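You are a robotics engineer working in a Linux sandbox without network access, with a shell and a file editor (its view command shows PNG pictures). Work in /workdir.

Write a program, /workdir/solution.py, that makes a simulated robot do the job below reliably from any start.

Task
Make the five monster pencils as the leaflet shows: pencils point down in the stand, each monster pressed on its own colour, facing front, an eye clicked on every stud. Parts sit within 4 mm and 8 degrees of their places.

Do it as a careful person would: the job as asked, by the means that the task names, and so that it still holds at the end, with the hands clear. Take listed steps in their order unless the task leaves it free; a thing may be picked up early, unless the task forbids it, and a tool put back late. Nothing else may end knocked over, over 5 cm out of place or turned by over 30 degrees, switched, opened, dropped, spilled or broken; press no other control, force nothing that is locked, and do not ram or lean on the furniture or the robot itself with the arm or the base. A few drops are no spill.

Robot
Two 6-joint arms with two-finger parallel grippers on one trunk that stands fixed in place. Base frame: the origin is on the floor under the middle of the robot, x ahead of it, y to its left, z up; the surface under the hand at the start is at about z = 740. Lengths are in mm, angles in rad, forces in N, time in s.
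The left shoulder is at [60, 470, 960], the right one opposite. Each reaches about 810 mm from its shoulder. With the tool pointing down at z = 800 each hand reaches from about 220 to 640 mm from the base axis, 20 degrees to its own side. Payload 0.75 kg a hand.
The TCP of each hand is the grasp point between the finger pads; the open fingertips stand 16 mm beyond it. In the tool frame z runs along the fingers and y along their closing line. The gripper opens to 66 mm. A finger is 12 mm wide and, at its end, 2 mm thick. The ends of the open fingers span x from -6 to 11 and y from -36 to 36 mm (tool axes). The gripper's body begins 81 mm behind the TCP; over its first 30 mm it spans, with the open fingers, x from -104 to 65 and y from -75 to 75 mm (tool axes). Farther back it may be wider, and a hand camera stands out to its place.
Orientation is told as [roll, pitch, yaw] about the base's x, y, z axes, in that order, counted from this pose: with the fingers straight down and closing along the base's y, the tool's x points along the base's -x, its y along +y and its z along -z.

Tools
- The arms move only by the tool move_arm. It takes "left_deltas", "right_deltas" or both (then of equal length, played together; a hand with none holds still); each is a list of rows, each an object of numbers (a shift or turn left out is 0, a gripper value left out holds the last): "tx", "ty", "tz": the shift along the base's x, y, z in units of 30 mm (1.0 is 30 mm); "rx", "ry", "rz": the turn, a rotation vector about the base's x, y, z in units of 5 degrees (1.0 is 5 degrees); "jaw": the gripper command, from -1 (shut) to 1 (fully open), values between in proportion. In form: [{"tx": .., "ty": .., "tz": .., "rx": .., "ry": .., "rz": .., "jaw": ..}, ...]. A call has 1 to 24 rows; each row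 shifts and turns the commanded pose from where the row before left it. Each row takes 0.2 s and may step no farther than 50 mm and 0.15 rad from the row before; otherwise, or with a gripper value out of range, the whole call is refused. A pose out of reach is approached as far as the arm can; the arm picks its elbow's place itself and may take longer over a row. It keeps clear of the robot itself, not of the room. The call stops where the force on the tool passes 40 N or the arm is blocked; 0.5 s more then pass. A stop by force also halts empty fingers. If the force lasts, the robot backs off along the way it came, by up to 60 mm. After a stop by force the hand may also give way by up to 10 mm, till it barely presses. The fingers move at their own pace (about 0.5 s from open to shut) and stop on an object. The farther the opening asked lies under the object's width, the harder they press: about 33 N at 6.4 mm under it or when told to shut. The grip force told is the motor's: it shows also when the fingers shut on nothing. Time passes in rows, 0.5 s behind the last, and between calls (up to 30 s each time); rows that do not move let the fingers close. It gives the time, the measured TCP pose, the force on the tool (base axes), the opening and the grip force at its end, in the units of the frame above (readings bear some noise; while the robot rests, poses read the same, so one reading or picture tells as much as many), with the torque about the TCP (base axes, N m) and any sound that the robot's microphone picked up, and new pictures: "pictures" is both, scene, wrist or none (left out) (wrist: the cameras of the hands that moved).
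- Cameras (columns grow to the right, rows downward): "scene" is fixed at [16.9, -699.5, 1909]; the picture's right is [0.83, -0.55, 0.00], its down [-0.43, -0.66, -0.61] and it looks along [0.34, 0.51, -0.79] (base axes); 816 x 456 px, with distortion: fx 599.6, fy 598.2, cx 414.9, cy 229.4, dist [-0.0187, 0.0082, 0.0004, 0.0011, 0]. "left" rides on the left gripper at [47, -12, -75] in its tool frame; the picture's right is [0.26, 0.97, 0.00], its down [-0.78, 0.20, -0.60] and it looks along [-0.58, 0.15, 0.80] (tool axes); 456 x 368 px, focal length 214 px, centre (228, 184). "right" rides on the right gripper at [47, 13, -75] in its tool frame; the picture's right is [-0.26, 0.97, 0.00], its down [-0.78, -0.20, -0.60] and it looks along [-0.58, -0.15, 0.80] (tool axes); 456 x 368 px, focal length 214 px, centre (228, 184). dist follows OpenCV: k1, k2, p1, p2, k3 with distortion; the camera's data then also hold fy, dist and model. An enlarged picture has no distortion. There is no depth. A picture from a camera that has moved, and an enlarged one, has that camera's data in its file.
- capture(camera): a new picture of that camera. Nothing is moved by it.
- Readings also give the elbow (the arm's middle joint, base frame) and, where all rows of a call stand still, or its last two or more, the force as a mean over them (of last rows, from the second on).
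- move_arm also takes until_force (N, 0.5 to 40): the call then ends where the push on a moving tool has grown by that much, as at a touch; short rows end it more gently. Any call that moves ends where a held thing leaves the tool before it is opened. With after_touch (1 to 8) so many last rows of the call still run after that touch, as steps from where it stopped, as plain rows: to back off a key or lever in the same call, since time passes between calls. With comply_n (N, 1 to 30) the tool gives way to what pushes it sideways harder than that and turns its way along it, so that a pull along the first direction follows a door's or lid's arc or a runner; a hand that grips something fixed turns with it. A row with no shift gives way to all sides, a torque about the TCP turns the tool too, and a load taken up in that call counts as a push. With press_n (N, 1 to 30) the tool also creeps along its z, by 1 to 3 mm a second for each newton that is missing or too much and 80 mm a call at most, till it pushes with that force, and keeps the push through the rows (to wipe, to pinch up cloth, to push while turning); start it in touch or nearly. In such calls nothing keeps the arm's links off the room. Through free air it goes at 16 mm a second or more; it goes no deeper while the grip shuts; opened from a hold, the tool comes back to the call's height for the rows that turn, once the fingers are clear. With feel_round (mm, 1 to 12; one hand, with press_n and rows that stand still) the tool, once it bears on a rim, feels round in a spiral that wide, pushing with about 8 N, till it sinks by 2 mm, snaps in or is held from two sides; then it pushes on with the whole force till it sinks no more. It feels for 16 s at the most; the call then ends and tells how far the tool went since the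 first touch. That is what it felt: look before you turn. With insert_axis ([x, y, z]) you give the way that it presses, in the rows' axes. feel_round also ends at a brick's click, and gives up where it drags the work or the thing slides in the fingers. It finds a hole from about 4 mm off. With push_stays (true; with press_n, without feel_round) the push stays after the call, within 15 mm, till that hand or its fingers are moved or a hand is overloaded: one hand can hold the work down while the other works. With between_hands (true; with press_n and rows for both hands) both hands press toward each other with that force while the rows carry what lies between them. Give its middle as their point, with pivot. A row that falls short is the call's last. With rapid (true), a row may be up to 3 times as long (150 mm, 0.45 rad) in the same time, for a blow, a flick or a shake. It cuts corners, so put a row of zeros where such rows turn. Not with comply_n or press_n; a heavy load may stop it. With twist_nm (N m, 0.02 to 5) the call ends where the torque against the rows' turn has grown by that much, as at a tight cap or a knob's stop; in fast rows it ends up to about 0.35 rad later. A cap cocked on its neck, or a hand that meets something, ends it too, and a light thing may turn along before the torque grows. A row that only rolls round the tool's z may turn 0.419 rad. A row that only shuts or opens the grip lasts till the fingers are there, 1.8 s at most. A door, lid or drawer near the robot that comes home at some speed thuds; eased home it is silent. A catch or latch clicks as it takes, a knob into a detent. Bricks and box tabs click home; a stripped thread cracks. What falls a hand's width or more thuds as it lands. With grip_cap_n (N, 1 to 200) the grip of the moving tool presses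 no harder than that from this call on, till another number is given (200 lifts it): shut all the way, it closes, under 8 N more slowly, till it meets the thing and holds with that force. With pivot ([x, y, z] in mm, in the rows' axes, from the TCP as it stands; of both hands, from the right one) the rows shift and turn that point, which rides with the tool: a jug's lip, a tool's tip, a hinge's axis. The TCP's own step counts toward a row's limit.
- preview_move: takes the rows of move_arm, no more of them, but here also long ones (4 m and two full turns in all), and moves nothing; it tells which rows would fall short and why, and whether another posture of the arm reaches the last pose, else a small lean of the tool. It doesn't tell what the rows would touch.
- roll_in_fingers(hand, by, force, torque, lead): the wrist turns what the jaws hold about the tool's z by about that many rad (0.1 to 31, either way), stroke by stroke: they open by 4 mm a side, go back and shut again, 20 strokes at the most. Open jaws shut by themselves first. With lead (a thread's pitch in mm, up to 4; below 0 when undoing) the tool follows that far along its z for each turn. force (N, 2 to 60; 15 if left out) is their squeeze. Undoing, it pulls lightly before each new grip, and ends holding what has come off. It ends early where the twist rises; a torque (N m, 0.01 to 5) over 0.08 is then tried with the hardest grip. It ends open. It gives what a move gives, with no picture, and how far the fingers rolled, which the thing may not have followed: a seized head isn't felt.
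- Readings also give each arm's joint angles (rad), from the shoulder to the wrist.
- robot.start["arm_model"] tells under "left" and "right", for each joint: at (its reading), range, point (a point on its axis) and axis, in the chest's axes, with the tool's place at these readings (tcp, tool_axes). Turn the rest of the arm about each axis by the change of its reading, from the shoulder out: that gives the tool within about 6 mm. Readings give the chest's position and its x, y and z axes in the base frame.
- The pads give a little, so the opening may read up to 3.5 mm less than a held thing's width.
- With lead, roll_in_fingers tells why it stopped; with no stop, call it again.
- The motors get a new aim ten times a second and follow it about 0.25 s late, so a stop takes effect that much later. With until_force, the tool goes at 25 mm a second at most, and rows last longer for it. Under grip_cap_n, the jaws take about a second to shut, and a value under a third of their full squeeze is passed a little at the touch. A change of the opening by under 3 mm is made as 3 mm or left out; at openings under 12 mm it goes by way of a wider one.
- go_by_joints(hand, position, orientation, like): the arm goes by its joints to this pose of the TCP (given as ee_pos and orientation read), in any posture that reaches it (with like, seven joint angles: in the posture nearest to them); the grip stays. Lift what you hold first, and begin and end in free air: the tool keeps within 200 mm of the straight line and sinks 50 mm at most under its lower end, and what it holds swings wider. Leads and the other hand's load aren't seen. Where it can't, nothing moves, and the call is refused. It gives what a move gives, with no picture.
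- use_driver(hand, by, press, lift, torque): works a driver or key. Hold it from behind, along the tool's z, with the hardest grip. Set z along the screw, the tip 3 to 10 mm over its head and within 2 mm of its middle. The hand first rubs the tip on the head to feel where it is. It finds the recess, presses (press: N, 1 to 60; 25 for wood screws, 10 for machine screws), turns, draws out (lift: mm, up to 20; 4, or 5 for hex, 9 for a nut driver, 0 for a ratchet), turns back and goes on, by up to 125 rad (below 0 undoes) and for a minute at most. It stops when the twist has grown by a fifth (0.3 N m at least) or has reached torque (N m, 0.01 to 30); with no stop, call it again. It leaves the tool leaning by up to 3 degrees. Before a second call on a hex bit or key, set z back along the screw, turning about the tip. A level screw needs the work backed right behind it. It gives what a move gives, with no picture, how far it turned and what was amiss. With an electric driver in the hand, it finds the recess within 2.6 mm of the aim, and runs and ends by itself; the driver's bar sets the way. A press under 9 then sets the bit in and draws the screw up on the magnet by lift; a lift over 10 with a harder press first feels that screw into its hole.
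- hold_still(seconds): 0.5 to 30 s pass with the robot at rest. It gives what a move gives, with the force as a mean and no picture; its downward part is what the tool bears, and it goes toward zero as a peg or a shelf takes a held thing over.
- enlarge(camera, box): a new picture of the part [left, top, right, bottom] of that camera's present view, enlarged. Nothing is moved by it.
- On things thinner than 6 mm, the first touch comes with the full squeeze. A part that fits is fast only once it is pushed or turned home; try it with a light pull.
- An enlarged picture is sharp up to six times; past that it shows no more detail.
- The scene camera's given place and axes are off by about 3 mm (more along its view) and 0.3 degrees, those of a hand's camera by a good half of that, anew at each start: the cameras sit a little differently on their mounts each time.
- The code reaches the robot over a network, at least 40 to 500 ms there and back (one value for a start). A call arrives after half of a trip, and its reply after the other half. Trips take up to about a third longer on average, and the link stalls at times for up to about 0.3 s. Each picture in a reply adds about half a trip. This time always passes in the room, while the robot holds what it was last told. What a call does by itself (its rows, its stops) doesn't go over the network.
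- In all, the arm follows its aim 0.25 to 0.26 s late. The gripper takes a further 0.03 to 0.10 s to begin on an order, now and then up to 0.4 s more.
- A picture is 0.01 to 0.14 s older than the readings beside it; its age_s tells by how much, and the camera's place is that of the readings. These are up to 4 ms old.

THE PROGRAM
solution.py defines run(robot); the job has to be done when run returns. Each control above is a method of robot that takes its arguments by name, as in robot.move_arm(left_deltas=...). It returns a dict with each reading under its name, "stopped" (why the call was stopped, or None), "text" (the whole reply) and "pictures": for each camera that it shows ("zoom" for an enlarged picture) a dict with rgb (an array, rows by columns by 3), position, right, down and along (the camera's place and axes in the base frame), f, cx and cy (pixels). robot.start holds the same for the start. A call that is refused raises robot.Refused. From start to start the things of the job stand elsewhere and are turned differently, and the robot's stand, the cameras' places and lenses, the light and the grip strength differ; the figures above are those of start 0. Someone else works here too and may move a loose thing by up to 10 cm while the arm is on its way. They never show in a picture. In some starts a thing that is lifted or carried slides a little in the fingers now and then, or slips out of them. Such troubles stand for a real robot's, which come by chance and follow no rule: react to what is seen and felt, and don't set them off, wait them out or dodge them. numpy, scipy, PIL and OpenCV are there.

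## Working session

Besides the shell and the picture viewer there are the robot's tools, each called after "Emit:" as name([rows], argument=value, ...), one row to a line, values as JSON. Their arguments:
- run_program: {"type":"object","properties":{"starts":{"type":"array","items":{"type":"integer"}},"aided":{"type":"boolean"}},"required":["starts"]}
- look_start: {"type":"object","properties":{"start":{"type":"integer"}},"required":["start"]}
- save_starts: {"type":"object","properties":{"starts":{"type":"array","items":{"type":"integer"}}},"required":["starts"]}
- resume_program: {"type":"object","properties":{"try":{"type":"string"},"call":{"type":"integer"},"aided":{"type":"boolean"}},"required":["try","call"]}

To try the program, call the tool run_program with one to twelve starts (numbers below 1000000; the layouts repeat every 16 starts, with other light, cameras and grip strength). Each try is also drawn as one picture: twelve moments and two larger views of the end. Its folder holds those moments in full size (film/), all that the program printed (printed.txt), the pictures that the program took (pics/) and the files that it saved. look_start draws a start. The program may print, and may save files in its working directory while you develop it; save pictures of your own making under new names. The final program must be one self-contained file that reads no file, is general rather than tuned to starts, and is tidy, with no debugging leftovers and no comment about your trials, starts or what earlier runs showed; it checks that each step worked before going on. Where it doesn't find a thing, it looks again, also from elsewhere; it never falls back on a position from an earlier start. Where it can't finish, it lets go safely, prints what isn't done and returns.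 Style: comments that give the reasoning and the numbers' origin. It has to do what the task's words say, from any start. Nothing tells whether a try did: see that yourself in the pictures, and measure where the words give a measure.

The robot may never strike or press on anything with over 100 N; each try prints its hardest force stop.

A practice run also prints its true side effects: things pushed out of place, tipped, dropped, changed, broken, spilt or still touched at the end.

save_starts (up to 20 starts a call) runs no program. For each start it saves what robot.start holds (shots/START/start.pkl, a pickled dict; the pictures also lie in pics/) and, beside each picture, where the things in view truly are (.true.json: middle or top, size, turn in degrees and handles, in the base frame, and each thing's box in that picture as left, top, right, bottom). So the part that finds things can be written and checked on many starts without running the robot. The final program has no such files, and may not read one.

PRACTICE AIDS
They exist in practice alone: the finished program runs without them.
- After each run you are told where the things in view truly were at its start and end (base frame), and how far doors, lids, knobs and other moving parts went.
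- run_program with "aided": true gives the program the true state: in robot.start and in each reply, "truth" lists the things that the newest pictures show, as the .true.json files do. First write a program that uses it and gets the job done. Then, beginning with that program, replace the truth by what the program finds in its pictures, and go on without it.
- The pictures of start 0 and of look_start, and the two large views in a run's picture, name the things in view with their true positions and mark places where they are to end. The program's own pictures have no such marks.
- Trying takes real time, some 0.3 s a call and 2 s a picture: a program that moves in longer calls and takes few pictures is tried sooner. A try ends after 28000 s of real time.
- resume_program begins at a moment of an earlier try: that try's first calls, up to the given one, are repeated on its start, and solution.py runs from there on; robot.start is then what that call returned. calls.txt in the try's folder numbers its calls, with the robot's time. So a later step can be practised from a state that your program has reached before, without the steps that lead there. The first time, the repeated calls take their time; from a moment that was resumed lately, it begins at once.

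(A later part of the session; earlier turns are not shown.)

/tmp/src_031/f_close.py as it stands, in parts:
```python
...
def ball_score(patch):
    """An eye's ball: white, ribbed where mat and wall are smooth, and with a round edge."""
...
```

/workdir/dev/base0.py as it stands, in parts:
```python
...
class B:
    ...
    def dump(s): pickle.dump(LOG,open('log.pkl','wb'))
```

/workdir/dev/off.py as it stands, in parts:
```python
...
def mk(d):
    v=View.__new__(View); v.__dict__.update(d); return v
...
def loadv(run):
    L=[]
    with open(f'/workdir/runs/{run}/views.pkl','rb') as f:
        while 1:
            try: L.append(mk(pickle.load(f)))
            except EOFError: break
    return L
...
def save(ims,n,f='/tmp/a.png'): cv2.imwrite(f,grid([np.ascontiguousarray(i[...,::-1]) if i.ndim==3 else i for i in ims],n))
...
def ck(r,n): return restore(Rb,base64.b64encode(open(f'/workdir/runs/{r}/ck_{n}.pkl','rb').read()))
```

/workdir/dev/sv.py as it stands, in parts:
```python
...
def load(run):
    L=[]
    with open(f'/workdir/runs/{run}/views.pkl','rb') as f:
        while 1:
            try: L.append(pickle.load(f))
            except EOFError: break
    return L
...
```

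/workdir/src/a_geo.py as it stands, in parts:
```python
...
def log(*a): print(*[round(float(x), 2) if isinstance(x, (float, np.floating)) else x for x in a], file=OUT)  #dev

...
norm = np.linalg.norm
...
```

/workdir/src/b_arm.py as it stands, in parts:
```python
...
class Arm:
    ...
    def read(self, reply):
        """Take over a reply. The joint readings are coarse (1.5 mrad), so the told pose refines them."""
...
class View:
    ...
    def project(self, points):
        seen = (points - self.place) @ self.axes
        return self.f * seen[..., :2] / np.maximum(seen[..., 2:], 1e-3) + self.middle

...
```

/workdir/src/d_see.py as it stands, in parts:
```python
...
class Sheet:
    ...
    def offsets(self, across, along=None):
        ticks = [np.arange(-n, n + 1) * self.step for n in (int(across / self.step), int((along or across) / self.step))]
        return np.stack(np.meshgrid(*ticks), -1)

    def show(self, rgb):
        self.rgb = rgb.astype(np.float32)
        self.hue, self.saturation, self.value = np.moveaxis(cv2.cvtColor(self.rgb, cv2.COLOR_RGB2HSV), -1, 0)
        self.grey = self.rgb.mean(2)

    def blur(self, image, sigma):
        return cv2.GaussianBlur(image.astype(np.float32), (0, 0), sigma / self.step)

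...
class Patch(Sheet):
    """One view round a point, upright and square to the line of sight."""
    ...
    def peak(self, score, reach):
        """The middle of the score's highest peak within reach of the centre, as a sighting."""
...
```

Emit:
run_program(starts=[80,85,91], aided=true)

```text
start 80: the program ran to its end; ended at 927 s after 355 calls; force stops 0; side effects: mp monster orange on the floor; picture: runs/032_start80/film.png
truly, at the start (base frame, mm): class pencil middle [507.0, 347.0, 767.0], turned -90.0 degrees; class pencil middle [507.0, 233.0, 767.0], turned -90.0 degrees; class pencil middle [507.0, 385.0, 767.0], turned -90.0 degrees; class pencil middle [507.0, 309.0, 767.0], turned -90.0 degrees; class pencil middle [507.0, 271.0, 767.0], turned -90.0 degrees; knitted monster middle [530.0, -242.0, 792.0], turned -81.0 degrees; snap-on eye middle [442.0, -101.0, 758.0], turned -98.0 degrees; knitted monster middle [615.0, -205.0, 792.0], turned -90.0 degrees; snap-on eye middle [432.0, -172.0, 758.0], turned -107.0 degrees; snap-on eye middle [432.0, -223.0, 758.0], turned -126.0 degrees; knitted monster middle [530.0, -317.0, 792.0], turned -93.0 degrees; snap-on eye middle [432.0, -276.0, 758.0], turned -97.0 degrees; snap-on eye middle [377.0, -145.0, 758.0], turned -126.0 degrees; knitted monster middle [615.0, -355.0, 792.0], turned -104.0 degrees; snap-on eye middle [377.0, -199.0, 758.0], turned -50.0 degrees; knitted monster middle [615.0, -280.0, 792.0], turned -85.0 degrees
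truly, at the end (base frame, mm): class pencil middle [507.0, 347.0, 767.0], turned -90.0 degrees; class pencil middle [507.0, 233.0, 767.0], turned -90.0 degrees; class pencil middle [508.0, 385.0, 767.0], turned -90.0 degrees; class pencil middle [507.0, 309.0, 767.0], turned -90.0 degrees; class pencil middle [507.0, 271.0, 767.0], turned -90.0 degrees; knitted monster middle [459.0, 4.0, 768.0], turned -65.0 degrees; snap-on eye middle [442.0, -101.0, 758.0], turned -98.0 degrees; knitted monster middle [615.0, -205.0, 792.0], turned -90.0 degrees; snap-on eye middle [430.0, -173.0, 758.0], turned -107.0 degrees; snap-on eye middle [432.0, -223.0, 758.0], turned -126.0 degrees; knitted monster middle [195.0, -413.0, 15.0], turned -68.0 degrees; snap-on eye middle [430.0, -275.0, 758.0], turned -101.0 degrees; snap-on eye middle [377.0, -146.0, 758.0], turned -126.0 degrees; knitted monster middle [615.0, -355.0, 792.0], turned -104.0 degrees; snap-on eye middle [378.0, -198.0, 758.0], turned -49.0 degrees; knitted monster middle [615.0, -280.0, 792.0], turned -85.0 degrees

start 85: the program ran to its end; ended at 806 s after 353 calls; force stops 0; side effects: mp monster orange on the floor; picture: runs/032_start85/film.png
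truly, at the start (base frame, mm): class pencil middle [507.0, 397.0, 767.0], turned -90.0 degrees; class pencil middle [507.0, 283.0, 767.0], turned -90.0 degrees; class pencil middle [507.0, 435.0, 767.0], turned -90.0 degrees; class pencil middle [507.0, 359.0, 767.0], turned -90.0 degrees; class pencil middle [507.0, 321.0, 767.0], turned -90.0 degrees; knitted monster middle [530.0, -192.0, 792.0], turned -81.0 degrees; snap-on eye middle [419.0, -56.0, 758.0], turned 112.0 degrees; knitted monster middle [615.0, -155.0, 792.0], turned -90.0 degrees; snap-on eye middle [432.0, -122.0, 758.0], turned -107.0 degrees; snap-on eye middle [432.0, -173.0, 758.0], turned -126.0 degrees; knitted monster middle [530.0, -267.0, 792.0], turned -93.0 degrees; snap-on eye middle [432.0, -226.0, 758.0], turned -97.0 degrees; snap-on eye middle [377.0, -95.0, 758.0], turned -126.0 degrees; knitted monster middle [615.0, -305.0, 792.0], turned -104.0 degrees; snap-on eye middle [377.0, -149.0, 758.0], turned -50.0 degrees; knitted monster middle [615.0, -230.0, 792.0], turned -85.0 degrees
truly, at the end (base frame, mm): class pencil middle [508.0, 397.0, 767.0], turned -90.0 degrees; class pencil middle [508.0, 283.0, 767.0], turned -90.0 degrees; class pencil middle [508.0, 435.0, 767.0], turned -90.0 degrees; class pencil middle [508.0, 359.0, 767.0], turned -90.0 degrees; class pencil middle [508.0, 321.0, 767.0], turned -90.0 degrees; knitted monster middle [425.0, 55.0, 776.0], turned -80.0 degrees; snap-on eye middle [421.0, -56.0, 758.0], turned 112.0 degrees; knitted monster middle [617.0, -154.0, 792.0], turned -89.0 degrees; snap-on eye middle [433.0, -120.0, 758.0], turned -107.0 degrees; snap-on eye middle [434.0, -173.0, 758.0], turned -126.0 degrees; knitted monster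 middle [88.0, -320.0, 15.0], turned 159.0 degrees; snap-on eye middle [427.0, -223.0, 758.0], turned -147.0 degrees; snap-on eye middle [376.0, -98.0, 758.0], turned -129.0 degrees; knitted monster middle [618.0, -305.0, 792.0], turned -103.0 degrees; snap-on eye middle [376.0, -149.0, 758.0], turned -50.0 degrees; knitted monster middle [617.0, -229.0, 792.0], turned -85.0 degrees

start 91: the program ran to its end; ended at 721 s after 301 calls; force stops 0; side effects: mp monster green on the floor; picture: runs/032_start91/film.png
truly, at the start (base frame, mm): class pencil middle [507.0, 447.0, 767.0], turned -90.0 degrees; class pencil middle [507.0, 333.0, 767.0], turned -90.0 degrees; class pencil middle [507.0, 485.0, 767.0], turned -90.0 degrees; class pencil middle [507.0, 409.0, 767.0], turned -90.0 degrees; class pencil middle [507.0, 371.0, 767.0], turned -90.0 degrees; knitted monster middle [530.0, -142.0, 792.0], turned -81.0 degrees; snap-on eye middle [432.0, -20.0, 758.0], turned -65.0 degrees; knitted monster middle [615.0, -105.0, 792.0], turned -90.0 degrees; snap-on eye middle [432.0, -72.0, 758.0], turned -107.0 degrees; snap-on eye middle [432.0, -123.0, 758.0], turned -126.0 degrees; knitted monster middle [530.0, -217.0, 792.0], turned -93.0 degrees; snap-on eye middle [422.0, -188.0, 758.0], turned 51.0 degrees; snap-on eye middle [377.0, -45.0, 758.0], turned -126.0 degrees; knitted monster middle [615.0, -255.0, 792.0], turned -104.0 degrees; snap-on eye middle [361.0, -98.0, 758.0], turned 159.0 degrees; knitted monster middle [615.0, -180.0, 792.0], turned -85.0 degrees
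truly, at the end (base frame, mm): class pencil middle [507.0, 447.0, 767.0], turned -90.0 degrees; class pencil middle [507.0, 333.0, 767.0], turned -90.0 degrees; class pencil middle [507.0, 485.0, 767.0], turned -90.0 degrees; class pencil middle [507.0, 409.0, 767.0], turned -90.0 degrees; class pencil middle [507.0, 371.0, 767.0], turned -90.0 degrees; knitted monster middle [-88.0, -436.0, 20.0], turned 6.0 degrees; snap-on eye middle [432.0, -21.0, 758.0], turned -65.0 degrees; knitted monster middle [615.0, -105.0, 792.0], turned -90.0 degrees; snap-on eye middle [434.0, -69.0, 758.0], turned -104.0 degrees; snap-on eye middle [431.0, -122.0, 758.0], turned -125.0 degrees; knitted monster middle [530.0, -217.0, 792.0], turned -94.0 degrees; snap-on eye middle [422.0, -188.0, 758.0], turned 51.0 degrees; snap-on eye middle [376.0, -46.0, 758.0], turned -127.0 degrees; knitted monster middle [615.0, -255.0, 792.0], turned -104.0 degrees; snap-on eye middle [398.0, 53.0, 758.0], turned 27.0 degrees; knitted monster middle [615.0, -180.0, 792.0], turned -85.0 degrees
```

```bash
cd /workdir; for n in 80 85 91; do echo $n; grep "TEST\|RESULT\|^T \|gripped\|imprint\|DROPPED\|heard" runs/032_start$n/o.txt | sed 's/array//g; s/white eye//; s/  */ /g; s/\.0\b//g' | cut -c1-170 | head -34; done 2>&1 | head -75
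```

```text
80
TEST 90 0 -90 right 0.17 ([432, -276, 758], -7, 0)
 imprint [0.7 0. ] 0.95
 gripped 18.7 [-0.1 0.2 -1.9] [-0.3 0.9 -2. ] False
RESULT gap 18.7 ([432, -276, 758], -7, 0)
 imprint [0.2 0. ] 0.35
DROPPED [390. -37. 809.] [([442, -101, 758], -98, 0), ([432, -172, 758], -107, 0), ([432, -223, 758], -126, 0), ([432, -276, 758], -97, 0), ([377, -145, 758], -126, 0), (
TEST 60 0 -60 right 0.17 ([377, -199, 758], 40, 0)
 imprint [-0.2 -0.2] 0.96
 gripped 17.8 [-0.1 0.4 -0.9] [-0.2 0.1 -1. ] False
RESULT gap 17.6 ([377, -199, 758], 40, 0)
 imprint [ 0.3 -0.2] 0.39
 >> 153 heard: thud
DROPPED [390. 13. 869.] [([442, -101, 758], -98, 0), ([432, -172, 758], -107, 0), ([432, -223, 758], -126, 0), ([432, -276, 758], -97, 0), ([377, -145, 758], -126, 0), ([
TEST 30 5 -150 right 0.16 ([377, -145, 758], -36, 0)
 imprint [-0.9 -1.6] 0.6
 gripped 17.4 [-0.1 0.1 0.3] [-2. -1.2 0.8] ('T', ([-3.8, 2.6, -2.2]), -2, 4)
RESULT gap 17.4 ([377, -145, 806], -36, 4)
T the right arm cannot reach its goal
TEST 30 -5 150 right 0.13 ([377, -199, 758], 40, 0)
 imprint [-1.6 -1.2] 0.74
 gripped 17.4 [-0.1 0.7 0.7] [-1. -1.3 0.7] ('T', ([-3.7, 3.7, -1.4]), -4, 1)
RESULT gap 17.4 ([378, -198, 806], 41, 1)
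T the right arm cannot reach its goal
TEST 0 8 -180 right 0.22 ([432, -276, 758], -7, 0)
 imprint [-0.5 -1.4] 0.62
 gripped 16.2 [0.5 0.3 0.4] [-0.5 -0.5 -0.4] ('T', ([-2.4, 2.6, -0.7]), 2, 3)
RESULT gap 16.2 ([431, -275, 806], -11, 4)
T the right arm cannot reach its goal
TEST 0 -8 180 right 0.13 ([432, -172, 758], -17, 0)
 imprint [-0.2 -0.2] 0.72
 gripped 16.8 [0.1 0.1 0.4] [ 0.2 -0. -0.1] ('T', ([-2.5, 2.1, -0.1]), -1, 0)
RESULT gap 16.8 ([430, -173, 803], -17, 1)
T the right arm cannot reach its goal
 gripped green monster 37.8 [-0. 0.2 -0.7] [-0.1 0.4 -1. ] ('T', ([-3.4, 3.4, -1. ]), 3, 0)
85
TEST 90 0 -90 right 0.15 ([432, -226, 758], -7, 0)
 imprint [0.5 0. ] 0.96
 gripped 18.7 [-0.5 0.1 -2.2] [-0.9 0.5 -1.7] False
RESULT gap 18.7 ([432, -226, 758], -7, 0)
 imprint [ 0. -0.2] 0.4
DROPPED [388. 11. 809.] [([419, -56, 758], 112, 0), ([432, -122, 758], -107, 0), ([432, -173, 758], -126, 0), ([432, -226, 758], -97, 0), ([377, -95, 758], -126, 0), ([37
TEST 60 0 -60 right 0.15 ([377, -149, 758], 40, 0)
 imprint [-0.2 -1.2] 0.83
 gripped 17.6 [-0. -0. -0.3] [-1. -0.4 -1. ] False
RESULT gap 17.6 ([377, -149, 758], 40, 0)
 imprint [-3. 5.9] 0.52
 >> 152 heard: thud
DROPPED [388. 61. 869.] [([419, -56, 758], 112, 0), ([432, -122, 758], -107, 0), ([432, -173, 758], -126, 0), ([432, -226, 758], -97, 0), ([377, -95, 758], -126, 0), ([37
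TEST 30 5 -150 right 0.15 ([377, -95, 758], -36, 0)
 imprint [-0.7 -1.4] 0.56
 gripped 16.9 [ 0.5 -0.1 -0.4] [-0.9 -1.2 -0.4] ('T', ([-4.1, -1.5, -1.5]), 2, 3)
RESULT gap 16.9 ([375, -96, 800], -39, 4)
T the right arm cannot reach its goal
TEST 30 -5 150 right 0.12 ([377, -149, 758], 40, 0)
 imprint [-1.6 -1.2] 0.64
 gripped 17.4 [ 0.5 0.5 -0.3] [-0.3 -1.4 -0.3] ('T', ([-4. , 0.1, -3.8]), 2, 1)
RESULT gap 17.4 ([374, -149, 802], 40, 2)
T the right arm cannot reach its goal
TEST 0 8 -180 right 0.22 ([432, -226, 758], -7, 0)
 imprint [-1. -3.7] 0.18
 gripped 0 [-0.4 0. 0.4] [-4.9 -2.1 1.2] ('T', ([ 1.7, -1.1, -2.3]), 49, 0)
T the is not in the right hand
TEST 0 -8 180 right 0.13 ([432, -122, 758], -17, 0)
 imprint [-0.7 -0.9] 0.68
 gripped 17.6 [-0.6 -0.3 -0.3] [-1.6 -1.4 0.4] ('T', ([-3.9, -0.5, -2.9]), 0, 0)
RESULT gap 17.6 ([431, -120, 801], -17, 1)
T the right arm cannot reach its goal
 gripped green monster 37.4 [-0.3 0.1 -0.3] [-0.1 0.8 -0.7] ('T', ([-5.4, -2.3, -5.5]), -2, 1)
 imprint [0. 0.] 0.9
91
T the right arm cannot reach its goal
TEST 90 0 -90 right 0.14 ([361, -98, 758], 249, 0)
 imprint [-1. -0.9] 0.87
 gripped 19.6 [-0.1 0.5 0.1] [-1.1 -0.9 0.7] ('T', ([ 2.5, -0.6, 1.5]), -360, 1)
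```

```bash
cd /workdir; grep "TEST\|RESULT\|^T \|gripped\|imprint\|DROPPED\|heard" runs/032_start91/o.txt | sed 's/array//g; s/white eye//; s/  */ /g; s/\.0\b//g' | cut -c1-120 | sed -n 4,14p; for n in 80 85 91; do grep -A0 "DROPPED" runs/032_start$n/o.txt | tail -2 | sed 's/\.0\b//g' | cut -c1-200; done; cat > /tmp/t2.py <<'EOF'
exec(open('/workdir/dev/off.py').read())
ims=[]
for n in 80,85,91:
    f=open(f'/workdir/runs/032_start{n}/imprints.pkl','rb'); L=[]
    try:
        while 1: L.append(pickle.load(f))
    except EOFError: pass
    ims+=[cv2.resize(l[2],(160,160)) for l in L[:6]]
save(ims,6)
V=[v for v in loadv('032_start80') if v.tag=='fingers']; ims=[]
for k,v in enumerate(V):
    (p,R),gap=v.hands[1 if k<2 else 0]
    im=v.rgb.copy()
    for y in (-gap/2,gap/2):
      for x,z in ((-6,16),(11,16),(0,0),(-6,0),(11,0)):
        a=v.project(p+R@[x,y,z]); cv2.circle(im,tuple(int(t) for t in a),2,(255,0,0) if x<0 else (0,255,0),-1)
    ims.append(im)
save(ims,2,'/tmp/b.png')
EOF
python3 /tmp/t2.py
```

```text
 gripped 19.6 [-0.1 0.5 0.1] [-1.1 -0.9 0.7] ('T', ([ 2.5, -0.6, 1.5]), -360, 1)
RESULT gap 19.6 ([362, -99, 804], 249, 0)
 imprint [-0.2 0. ] 0.55
DROPPED [400. 57. 809.] [([432, -20, 758], -65, 0), ([432, -72, 758], -107, 0), ([432, -123, 758], -126, 0), ([422, -188
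TEST 60 0 -60 right 0.17 ([422, -188, 758], 141, 0)
 imprint [ 1.4 -0.5] 0.81
 gripped 17.8 [-0. -0.6 0.4] [-1.1 0.6 0.6] False
RESULT gap 17.8 ([422, -188, 758], 141, 0)
T the right arm cannot reach its goal
TEST 30 5 -150 right 0.15 ([422, -188, 758], 141, 0)
 imprint [0. 0.] 0.71
--
DROPPED [420.   3. 859.] [([459, 4, 768], -65, 95), ([615, -205, 792], -90, 0), ([530, -317, 792], -93, 0), ([615, -355, 792], -104, 0), ([615, -280, 792], -85, 0)]
--
DROPPED [418.  51. 859.] [([424, 55, 776], -81, 1), ([617, -154, 792], -89, 0), ([532, -267, 792], -94, 0), ([617, -305, 792], -103, 0), ([617, -229, 792], -85, 0)]
DROPPED [400.  57. 809.] [([432, -20, 758], -65, 0), ([432, -72, 758], -107, 0), ([432, -123, 758], -126, 0), ([422, -188, 758], 51, 0), ([377, -45, 758], -126, 0), ([398, 53, 758], 27, 0)]
```

View /tmp/a.png

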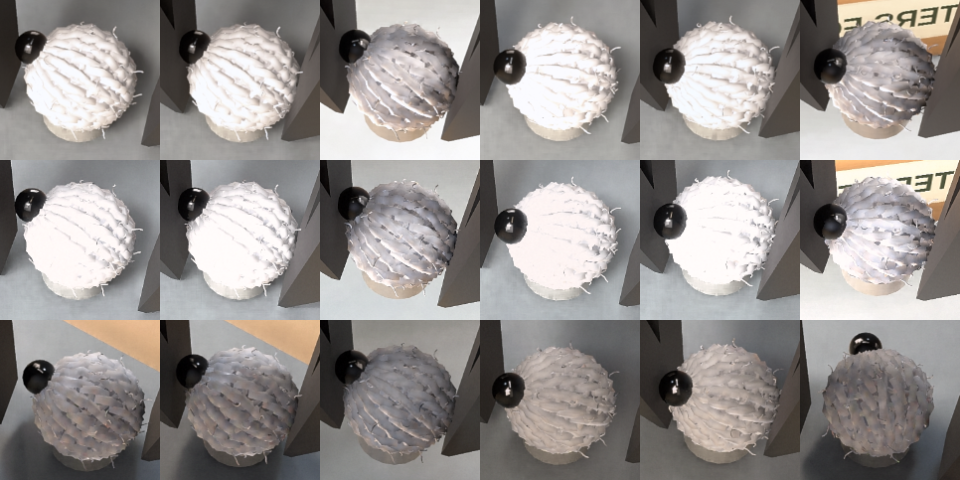

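View /tmp/b.png

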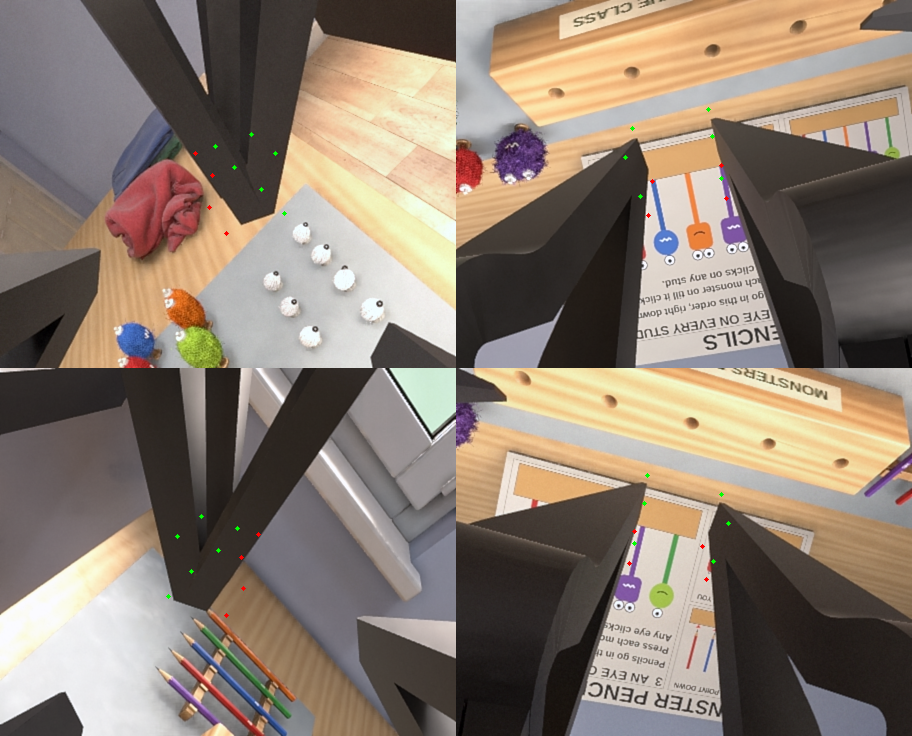

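```bash
cd /workdir; cat > /tmp/t3.py <<'EOF'
exec(open('/workdir/dev/off.py').read())
def P(rgb,step):
    p=Patch.__new__(Patch); p.step=step; p.centre=np.zeros(3); p.directions=np.eye(3)[:2]; p.at=p.offsets(step*(len(rgb)//2)+1e-6); p.grid=p.at@p.directions; p.show(rgb); p.view=mk(dict(place=np.array([0,0,-90.]))); p.open=np.ones(rgb.shape[:2],bool); return p
def grain(p,s1=1.2,s2=5):
    sh=np.log(p.grey+20); g=p.blur(sh,s1*p.step)-p.blur(sh,s2*p.step); return g/(np.sqrt(p.blur(g*g,6*p.step))+0.01)
def cmp(a,b,kind):
    m=cv2.matchTemplate(grain(b),grain(a)[44:-44,44:-44],cv2.TM_CCOEFF_NORMED); _,al,_,c=cv2.minMaxLoc(m)
    s='peak %s %.2f zero %.2f'%(((np.array(c)-44)*a.step).round(1),al,m[41:48,41:48].max())
    if kind=='eye':
        A,B=(x.peak(ball_score(x),6) for x in (a,b)); s+=' ball %s %.2f %.2f'%((B.point-A.point)[:2].round(1),A.score,B.score)
    return s
for n in 80,85,91:
    f=open(f'/workdir/runs/032_start{n}/imprints.pkl','rb'); L=[]
    try:
        while 1: L.append(pickle.load(f))
    except EOFError: pass
    for a,b in zip(L,L[1:]):
        if a[1]==b[1] and b[0]-a[0]<22 and a[2].shape==b[2].shape:
            st=.175 if a[1]=='eye' else .3; print(n,a[0],b[0]-a[0],a[1],cmp(P(a[2],st),P(b[2],st),a[1]))
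# run 031: in-hand zooms
for n in 68,71:
    rig=ck(f'031_start{n}',1244 if n==68 else 773); ref=None
    for v in loadv(f'031_start{n}'):
        if not v.tag.startswith(('eye','monster')): continue
        for arm,((p,R),gap) in zip(rig.arms,v.hands):
            if norm(p+R@arm.mount[0]-v.place)<4:
                kind='eye' if 13<gap<21 else 'monster' if 30<gap<52 else None
                at=np.array([2.5,0,12.5 if kind=='eye' else 6]); c=v.project(p+R@at)
                if kind is None: ref=None; continue
                if norm(c-[228,184])>60 or v.f<500: continue
                w=mk({**v.__dict__,'place':arm.mount[0],'axes':arm.mount[1]}); h=14 if kind=='eye' else 24; pa=Patch(w,at,h+1e-6,h/80); pa=P(pa.rgb.astype(np.uint8),h/80)
                if ref is None: ref=pa; print('-')
                else: print(n,v.call,kind,cmp(ref,pa,kind))
EOF
python3 /tmp/t3.py | grep -v '^-' | cut -c1-110
```

```text
80 123 2 eye peak [0.7 0. ] 0.95 zero 0.92 ball [0.5 0.1] 0.90 0.89
80 125 4 eye peak [0.2 0. ] 0.29 zero 0.29 ball [-0.9  3.2] 0.89 0.41
80 129 17 eye peak [ 2.1 -5.1] 0.16 zero 0.08 ball [ 0.3 -3.8] 0.41 0.81
80 146 2 eye peak [-0.2 -0.2] 0.92 zero 0.92 ball [-0.3 -0.1] 0.81 0.85
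80 148 4 eye peak [ 0.4 -0.2] 0.26 zero 0.26 ball [-0.8  4.1] 0.85 0.24
80 152 20 eye peak [-4.9  5.8] 0.20 zero 0.09 ball [-0.2 -3.6] 0.24 0.24
80 172 2 eye peak [-0.9 -1.4] 0.57 zero 0.19 ball [ 2.5 -1. ] 0.24 0.13
80 203 2 eye peak [-1.6 -1.2] 0.70 zero 0.26 ball [0.8 3.8] 0.27 0.21
80 205 21 eye peak [-7.4 -7.7] 0.23 zero 0.13 ball [ 0.7 -0.2] 0.21 0.24
80 226 2 eye peak [-0.5 -1.6] 0.50 zero 0.21 ball [ 1.4 -5.8] 0.24 0.15
80 251 2 eye peak [-0.2 -0.2] 0.68 zero 0.68 ball [ 0.1 -0.1] 0.27 0.25
80 281 10 monster peak [-0.9  0.3] 0.76 zero 0.76
85 124 2 eye peak [0.5 0. ] 0.92 zero 0.92 ball [0.3 0. ] 0.91 0.85
85 126 4 eye peak [0.2 0. ] 0.43 zero 0.43 ball [-0.7  3. ] 0.85 0.42
85 130 15 eye peak [ 2.3 -4.6] 0.25 zero 0.12 ball [ 0.4 -3.2] 0.42 0.78
85 145 2 eye peak [ 0.  -1.4] 0.77 zero 0.10 ball [-0.3 -1. ] 0.78 0.76
85 147 4 eye peak [0. 0.] 0.39 zero 0.39 ball [ 0.4 -1.9] 0.76 0.28
85 151 21 eye peak [-4.6 -1.9] 0.21 zero 0.11 ball [-0.7  3.7] 0.28 0.23
85 172 2 eye peak [-0.7 -1.2] 0.48 zero 0.21 ball [ 1.7 -5.4] 0.23 0.15
85 202 2 eye peak [-1.6 -1.2] 0.56 zero 0.26 ball [0.4 3. ] 0.29 0.29
85 229 2 eye peak [-0.9 -3.7] 0.19 zero 0.03 ball [3.8 3.5] 0.43 0.00
85 255 2 eye peak [-0.9 -0.7] 0.63 zero 0.30 ball [-0.4 -0.5] 0.34 0.31
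85 283 11 monster peak [0. 0.] 0.89 zero 0.89
85 294 20 monster peak [1.5 0.3] 0.21 zero 0.13
91 100 2 eye peak [-1.2 -0.9] 0.77 zero 0.31 ball [-2.2 -0.9] 0.35 0.28
91 102 4 eye peak [-0.2  0. ] 0.46 zero 0.46 ball [-0.9  3.1] 0.28 0.44
91 106 20 eye peak [ 3.  -4.7] 0.18 zero 0.11 ball [ 0.7 -3.2] 0.44 0.87
91 126 2 eye peak [ 1.4 -0.5] 0.70 zero 0.23 ball [ 0.7 -0.4] 0.87 0.76
91 150 2 eye peak [0. 0.] 0.72 zero 0.72 ball [ 1.4 -0. ] 0.19 0.18
91 179 2 eye peak [-0.2 -0.4] 0.72 zero 0.72 ball [-0.1 -0.3] 0.49 0.30
91 203 2 eye peak [ 0.  -0.9] 0.57 zero 0.50 ball [ 0.6 -5.5] 0.09 0.06
91 231 2 eye peak [-0.2  0. ] 0.57 zero 0.57 ball [-0.2  0.2] 0.66 0.75Traceback (most recent call last):
  File "/tmp/t3.py", line 22, in <module>
    rig=ck(f'031_start{n}',1244 if n==68 else 773); ref=None
  File "<string>", line 54, in ck
FileNotFoundError: [Errno 2] No such file or directory: '/workdir/runs/031_start68/ck_1244.pkl'
```

```bash
cd /workdir; ls runs/031_start68/ck_* | tr '\n' ' ' | sed 's/runs.031_start68.//g'; echo; cat > /tmp/t3.py <<'EOF'
exec(open('/workdir/dev/off.py').read())
def P(rgb,step):
    p=Patch.__new__(Patch); p.step=step; p.show(rgb); return p
def grain(p,s1,s2,e,mode):
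    sh=np.log(p.grey+20); g=p.blur(sh,s1*p.step)-p.blur(sh,s2*p.step); g=g/(np.sqrt(p.blur(g*g,6*p.step))+e)
    if mode=='abs': g=np.abs(g); g=p.blur(g,p.step)-p.blur(g,6*p.step)
    if mode=='neg': g=np.minimum(g,0); g=g-p.blur(g,6*p.step)
    if mode=='ori':
        gy,gx=np.gradient(p.blur(sh,s1*p.step)); z=(gx+1j*gy); z=z*z/(np.abs(z)**2+p.blur(np.abs(z)**2,6*p.step)*.5+e*e*.1); g=np.stack([z.real-p.blur(z.real,5*p.step),z.imag-p.blur(z.imag,5*p.step)],-1)
    return g.astype(np.float32)
pairs=[]
for n in 80,85,91:
    f=open(f'/workdir/runs/032_start{n}/imprints.pkl','rb'); L=[]
    try:
        while 1: L.append(pickle.load(f))
    except EOFError: pass
    for a,b in zip(L,L[1:]):
        if a[1]==b[1] and (b[0]-a[0]==4 or a[1]=='monster' and b[0]-a[0]<12): st=.175 if a[1]=='eye' else .3; pairs.append((f'{n} {b[0]} {a[1]}',P(a[2],st),P(b[2],st)))
for n in 68,71:
    rig=ck(f'031_start{n}',773 if n==71 else 0) if n==71 else ck('031_start68',sorted(int(x[3:-4]) for x in os.listdir('/workdir/runs/031_start68') if x.startswith('ck_'))[-1]); ref=None
    for v in loadv(f'031_start{n}'):
        if not v.tag.startswith(('eye','monster')): continue
        for arm,((p,R),gap) in zip(rig.arms,v.hands):
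            if norm(p+R@arm.mount[0]-v.place)<4:
                kind='eye' if 13<gap<21 else 'monster' if 30<gap<52 else None
                at=np.array([2.5,0,12.5 if kind=='eye' else 6]); c=v.project(p+R@at)
                if kind is None: ref=None; continue
                if norm(c-[228,184])>60 or v.f<500: continue
                w=mk({**v.__dict__,'place':arm.mount[0],'axes':arm.mount[1]}); h=14 if kind=='eye' else 24; pa=Patch(w,at,h+1e-6,h/80); pa=P(pa.rgb.astype(np.uint8),h/80)
                if ref is None: ref=pa
                else: pairs.append((f'{n} {v.call} {kind}',ref,pa))
pickle.dump([(s,a.rgb.astype(np.uint8),b.rgb.astype(np.uint8),a.step) for s,a,b in pairs],open('/tmp/pairs.pkl','wb'))
for s,a,b in pairs:
    o=''
    for par in (1.2,5,.01,''),(0.8,2.5,.005,''),(1,4,.01,'neg'),(1,4,.01,'ori'):
        m=cv2.matchTemplate(grain(b,*par),grain(a,*par)[40:-40,40:-40],cv2.TM_CCOEFF_NORMED); z=m[37:44,37:44].max(); m[33:48,33:48]=-1; o+='  %.2f/%.2f'%(z,m.max())
    print(s,o)
EOF
python3 /tmp/t3.py
```

```text
ck_1020.pkl ck_1030.pkl ck_1128.pkl ck_1199.pkl ck_1245.pkl ck_1370.pkl ck_142.pkl ck_1421.pkl ck_146.pkl ck_1460.pkl ck_1513.pkl ck_1559.pkl ck_1726.pkl ck_1781.pkl ck_1883.pkl ck_1922.pkl ck_2015.pkl ck_205.pkl ck_2058.pkl ck_209.pkl ck_264.pkl ck_268.pkl ck_324.pkl ck_328.pkl ck_380.pkl ck_383.pkl ck_443.pkl ck_449.pkl ck_520.pkl ck_527.pkl ck_683.pkl ck_744.pkl ck_819.pkl ck_857.pkl ck_87.pkl ck_951.pkl 
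80 129 eye   0.24/0.27  0.18/0.13  0.29/0.20  0.10/0.10
80 152 eye   0.25/0.21  0.22/0.16  0.25/0.19  0.16/0.09
80 291 monster   0.75/0.28  0.68/0.19  0.71/0.25  0.46/0.10
85 130 eye   0.35/0.20  0.24/0.14  0.34/0.20  0.15/0.09
85 151 eye   0.35/0.18  0.32/0.14  0.32/0.18  0.21/0.07
85 294 monster   0.89/0.31  0.88/0.23  0.90/0.29  0.72/0.15
91 106 eye   0.42/0.30  0.32/0.20  0.36/0.21  0.14/0.06
68 418 monster   0.81/0.33  0.75/0.23  0.75/0.25  0.56/0.12
68 495 monster   0.71/0.13  0.61/0.11  0.58/0.11  0.36/0.05
68 570 monster   0.86/0.45  0.84/0.32  0.84/0.35  0.65/0.12
68 598 monster   0.83/0.45  0.80/0.32  0.80/0.35  0.59/0.12
68 724 monster   0.88/0.43  0.87/0.31  0.90/0.34  0.70/0.14
68 991 monster   0.93/0.40  0.92/0.29  0.92/0.32  0.80/0.13
68 1168 monster   0.76/0.35  0.76/0.28  0.78/0.32  0.52/0.11
68 1278 eye   0.71/0.17  0.62/0.13  0.63/0.16  0.46/0.08
68 1293 eye   0.07/0.43  0.04/0.37  0.11/0.31  0.04/0.22
68 1302 eye   0.06/0.48  0.04/0.39  0.09/0.32  0.05/0.23
68 1314 eye   0.10/0.47  0.08/0.38  0.09/0.34  0.04/0.26
68 1398 eye   0.51/0.19  0.38/0.12  0.48/0.15  0.20/0.08
68 1414 eye   0.44/0.22  0.33/0.14  0.42/0.16  0.16/0.08
68 1491 eye   0.49/0.27  0.45/0.15  0.46/0.21  0.26/0.07
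68 1505 eye   0.53/0.22  0.45/0.16  0.48/0.22  0.27/0.07
68 1540 eye   0.57/0.17  0.54/0.11  0.51/0.19  0.37/0.07
68 1552 eye   0.65/0.17  0.58/0.13  0.55/0.20  0.35/0.06
68 1593 eye   0.03/0.21  0.04/0.13  0.07/0.15  0.04/0.06
68 1605 eye   0.09/0.22  0.05/0.14  0.07/0.18  0.06/0.07
68 1640 eye   0.02/0.26  0.05/0.15  0.08/0.19  0.04/0.06
68 1653 eye   0.02/0.18  0.03/0.13  0.03/0.16  0.03/0.07
68 1760 eye   0.41/0.18  0.33/0.12  0.38/0.14  0.18/0.07
68 1772 eye   0.38/0.19  0.30/0.13  0.38/0.16  0.18/0.06
68 1857 eye   0.49/0.16  0.50/0.13  0.46/0.15  0.27/0.06
68 1871 eye   0.44/0.18  0.44/0.12  0.44/0.13  0.24/0.06
68 1947 eye   0.63/0.21  0.59/0.17  0.58/0.18  0.35/0.09
71 396 monster   0.82/0.35  0.82/0.25  0.83/0.28  0.63/0.11
71 473 monster   0.76/0.13  0.71/0.11  0.68/0.11  0.46/0.06
71 542 monster   0.87/0.32  0.85/0.23  0.88/0.30  0.67/0.09
71 610 monster   0.86/0.32  0.87/0.24  0.87/0.27  0.73/0.14
71 712 monster   0.89/0.41  0.86/0.33  0.88/0.34  0.71/0.14
71 801 eye   0.44/0.19  0.31/0.12  0.40/0.20  0.20/0.07
71 816 eye   0.46/0.21  0.37/0.12  0.42/0.20  0.19/0.07
71 833 eye   0.39/0.16  0.30/0.12  0.33/0.16  0.14/0.09
71 845 eye   0.49/0.19  0.35/0.12  0.42/0.17  0.15/0.06
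```

```bash
cd /workdir; grep -h -B3 "gripped white" runs/032_start*/o.txt runs/031_start*/o.txt | grep -v "imprint\|^--" | grep -A1 --no-group-separator "settle" | grep -v "^   settle .* 0 .*XX" | awk '/settle/{s=$0} /gripped/{print s, "|", $4,$5,$6,$7,$8,$9}' | sed 's/  */ /g' | cut -c1-120
```

```text
 settle right 6 [0.3 0.2 1.9] [-0.1 0.2 -0.4] | 18.7 [-0.1 0.2 -1.9] [-0.3 0.9
 settle right 3 [0.3 0.2 0.9] [-0.2 -0.1 -0. ] | 17.8 [-0.1 0.4 -0.9] [-0.2 0.1
 settle right 5 [-0.2 -0.1 -0.3] [ 0. -0. 0.1] | 17.4 [-0.1 0.1 0.3] [-2. -1.2
 settle right 6 [-0.2 -0.7 -0.6] [ 0.6 -0.3 -0. ] | 17.4 [-0.1 0.7 0.7] [-1. -1.3
 settle right 1 [ 0.3 -0.4 -0.5] [0. 0.1 0. ] | 16.2 [0.5 0.3 0.4] [-0.5 -0.5
 settle right 1 [ 0. -0.1 -0.4] [-0.3 0.3 -0. ] | 16.8 [0.1 0.1 0.4] [ 0.2
 settle right 6 [ 0.1 -0.1 2.3] [-0.2 0.1 -0.1] | 18.7 [-0.5 0.1 -2.2] [-0.9 0.5
 settle right 1 [-0. 0. 0.3] [-0.1 0.2 -0.1] | 17.6 [-0. -0. -0.3] [-1. -0.4
 settle right 5 [0.6 0.1 0.2] [ 0.4 0. -0.3] | 16.9 [ 0.5 -0.1 -0.4] [-0.9
 settle right 6 [ 0.6 -0.4 0.2] [0.4 0. 0. ] | 17.4 [ 0.5 0.5 -0.3] [-0.3
 settle right 6 [-0.5 0. -0.3] [-0.1 -0.6 -0.1] | 0.0 [-0.4 0. 0.4] [-4.9 -2.1
 settle right 4 [-0.4 0.4 0.4] [0.1 0.3 0.2] | 17.6 [-0.6 -0.3 -0.3] [-1.6 -1.4
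 settle right 4 [-0.3 -0.4 -0. ] [-0.2 -0.4 0.2] | 19.6 [-0.1 0.5 0.1] [-1.1 -0.9
 settle right 6 [-0.5 -0.4 -0.4] [ 0.3 0.2 -0.2] | 17.8 [-0. -0.6 0.4] [-1.1 0.6
 settle right 1 [ 0. -0.3 -0.2] [-0.2 0.2 0.3] | 17.8 [0. 0.3 0.2] [ 0.6
 settle right 6 [0.6 0.4 0.4] [ 0.3 -0.4 0.1] | 17.8 [-0.7 0.5 -0.3] [-1. 0.2
 settle right 1 [-0.5 0.1 -0.4] [ 0.1 -0. 0.3] | 16.3 [ 0.5 -0. 0.3] [-0.4
 settle right 3 [ 0.1 -0.4 0. ] [ 0.5 -0.1 0.1] | 16.6 [ 0.3 0.3 -0.1] [
 settle left 6 [-0.3 -1.2 2. ] [-0.6 0.2 0.1] | 17.4 [-1. -1.2 -1.7] [-1.9 -1.
 settle left 4 [-0.4 -0. 0.8] [ 0. -0.1 0.2] | 17.4 [-0.5 0. -0.8] [ 0.2
 settle left 1 [-0. 0.2 0.4] [ 0.1 -0.1 -0. ] | 17.4 [-0.1 -0.2 -0.4] [-0.9 -1.6
 settle left 5 [-0.1 -0.4 0.9] [-0.2 -0.3 -0.1] | 17.4 [-0.4 0.2 -0.8] [ 0.7
 settle left 3 [ 0.1 -0. 0.6] [-0.1 0.1 0.2] | 17.4 [-0.1 0.1 -0.6] [ 0.7
 settle left 6 [ 0.5 -0.8 1.2] [-0.1 -0.9 0.5] | 17.4 [-1.2 0.5 -0.8] [-1.8 0.1
 settle right 1 [0.4 0.2 0.7] [-0.1 -0.2 -0. ] | 17.2 [-0.6 -0.1 -0.6] [ 1.3
 settle left 3 [0.2 0.6 1. ] [0.4 0.4 0. ] | 17.4 [-0.4 0.1 -1.1] [-0.5 -0.3
 settle right 4 [0.3 0.1 0.7] [ 0.2 0. -0.2] | 17.4 [-0.2 -0. -0.8] [-0.6 -0.3
 settle left 5 [-0.4 0.5 0.6] [ 0.4 -0.2 0. ] | 17.4 [-0.3 -0.4 -0.8] [ 0.3
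 settle left 1 [-0.4 -0.6 0.3] [-0. 0.3 0.1] | 17.3 [-0.5 0.6 -0.1] [-1.2 -1.9
```

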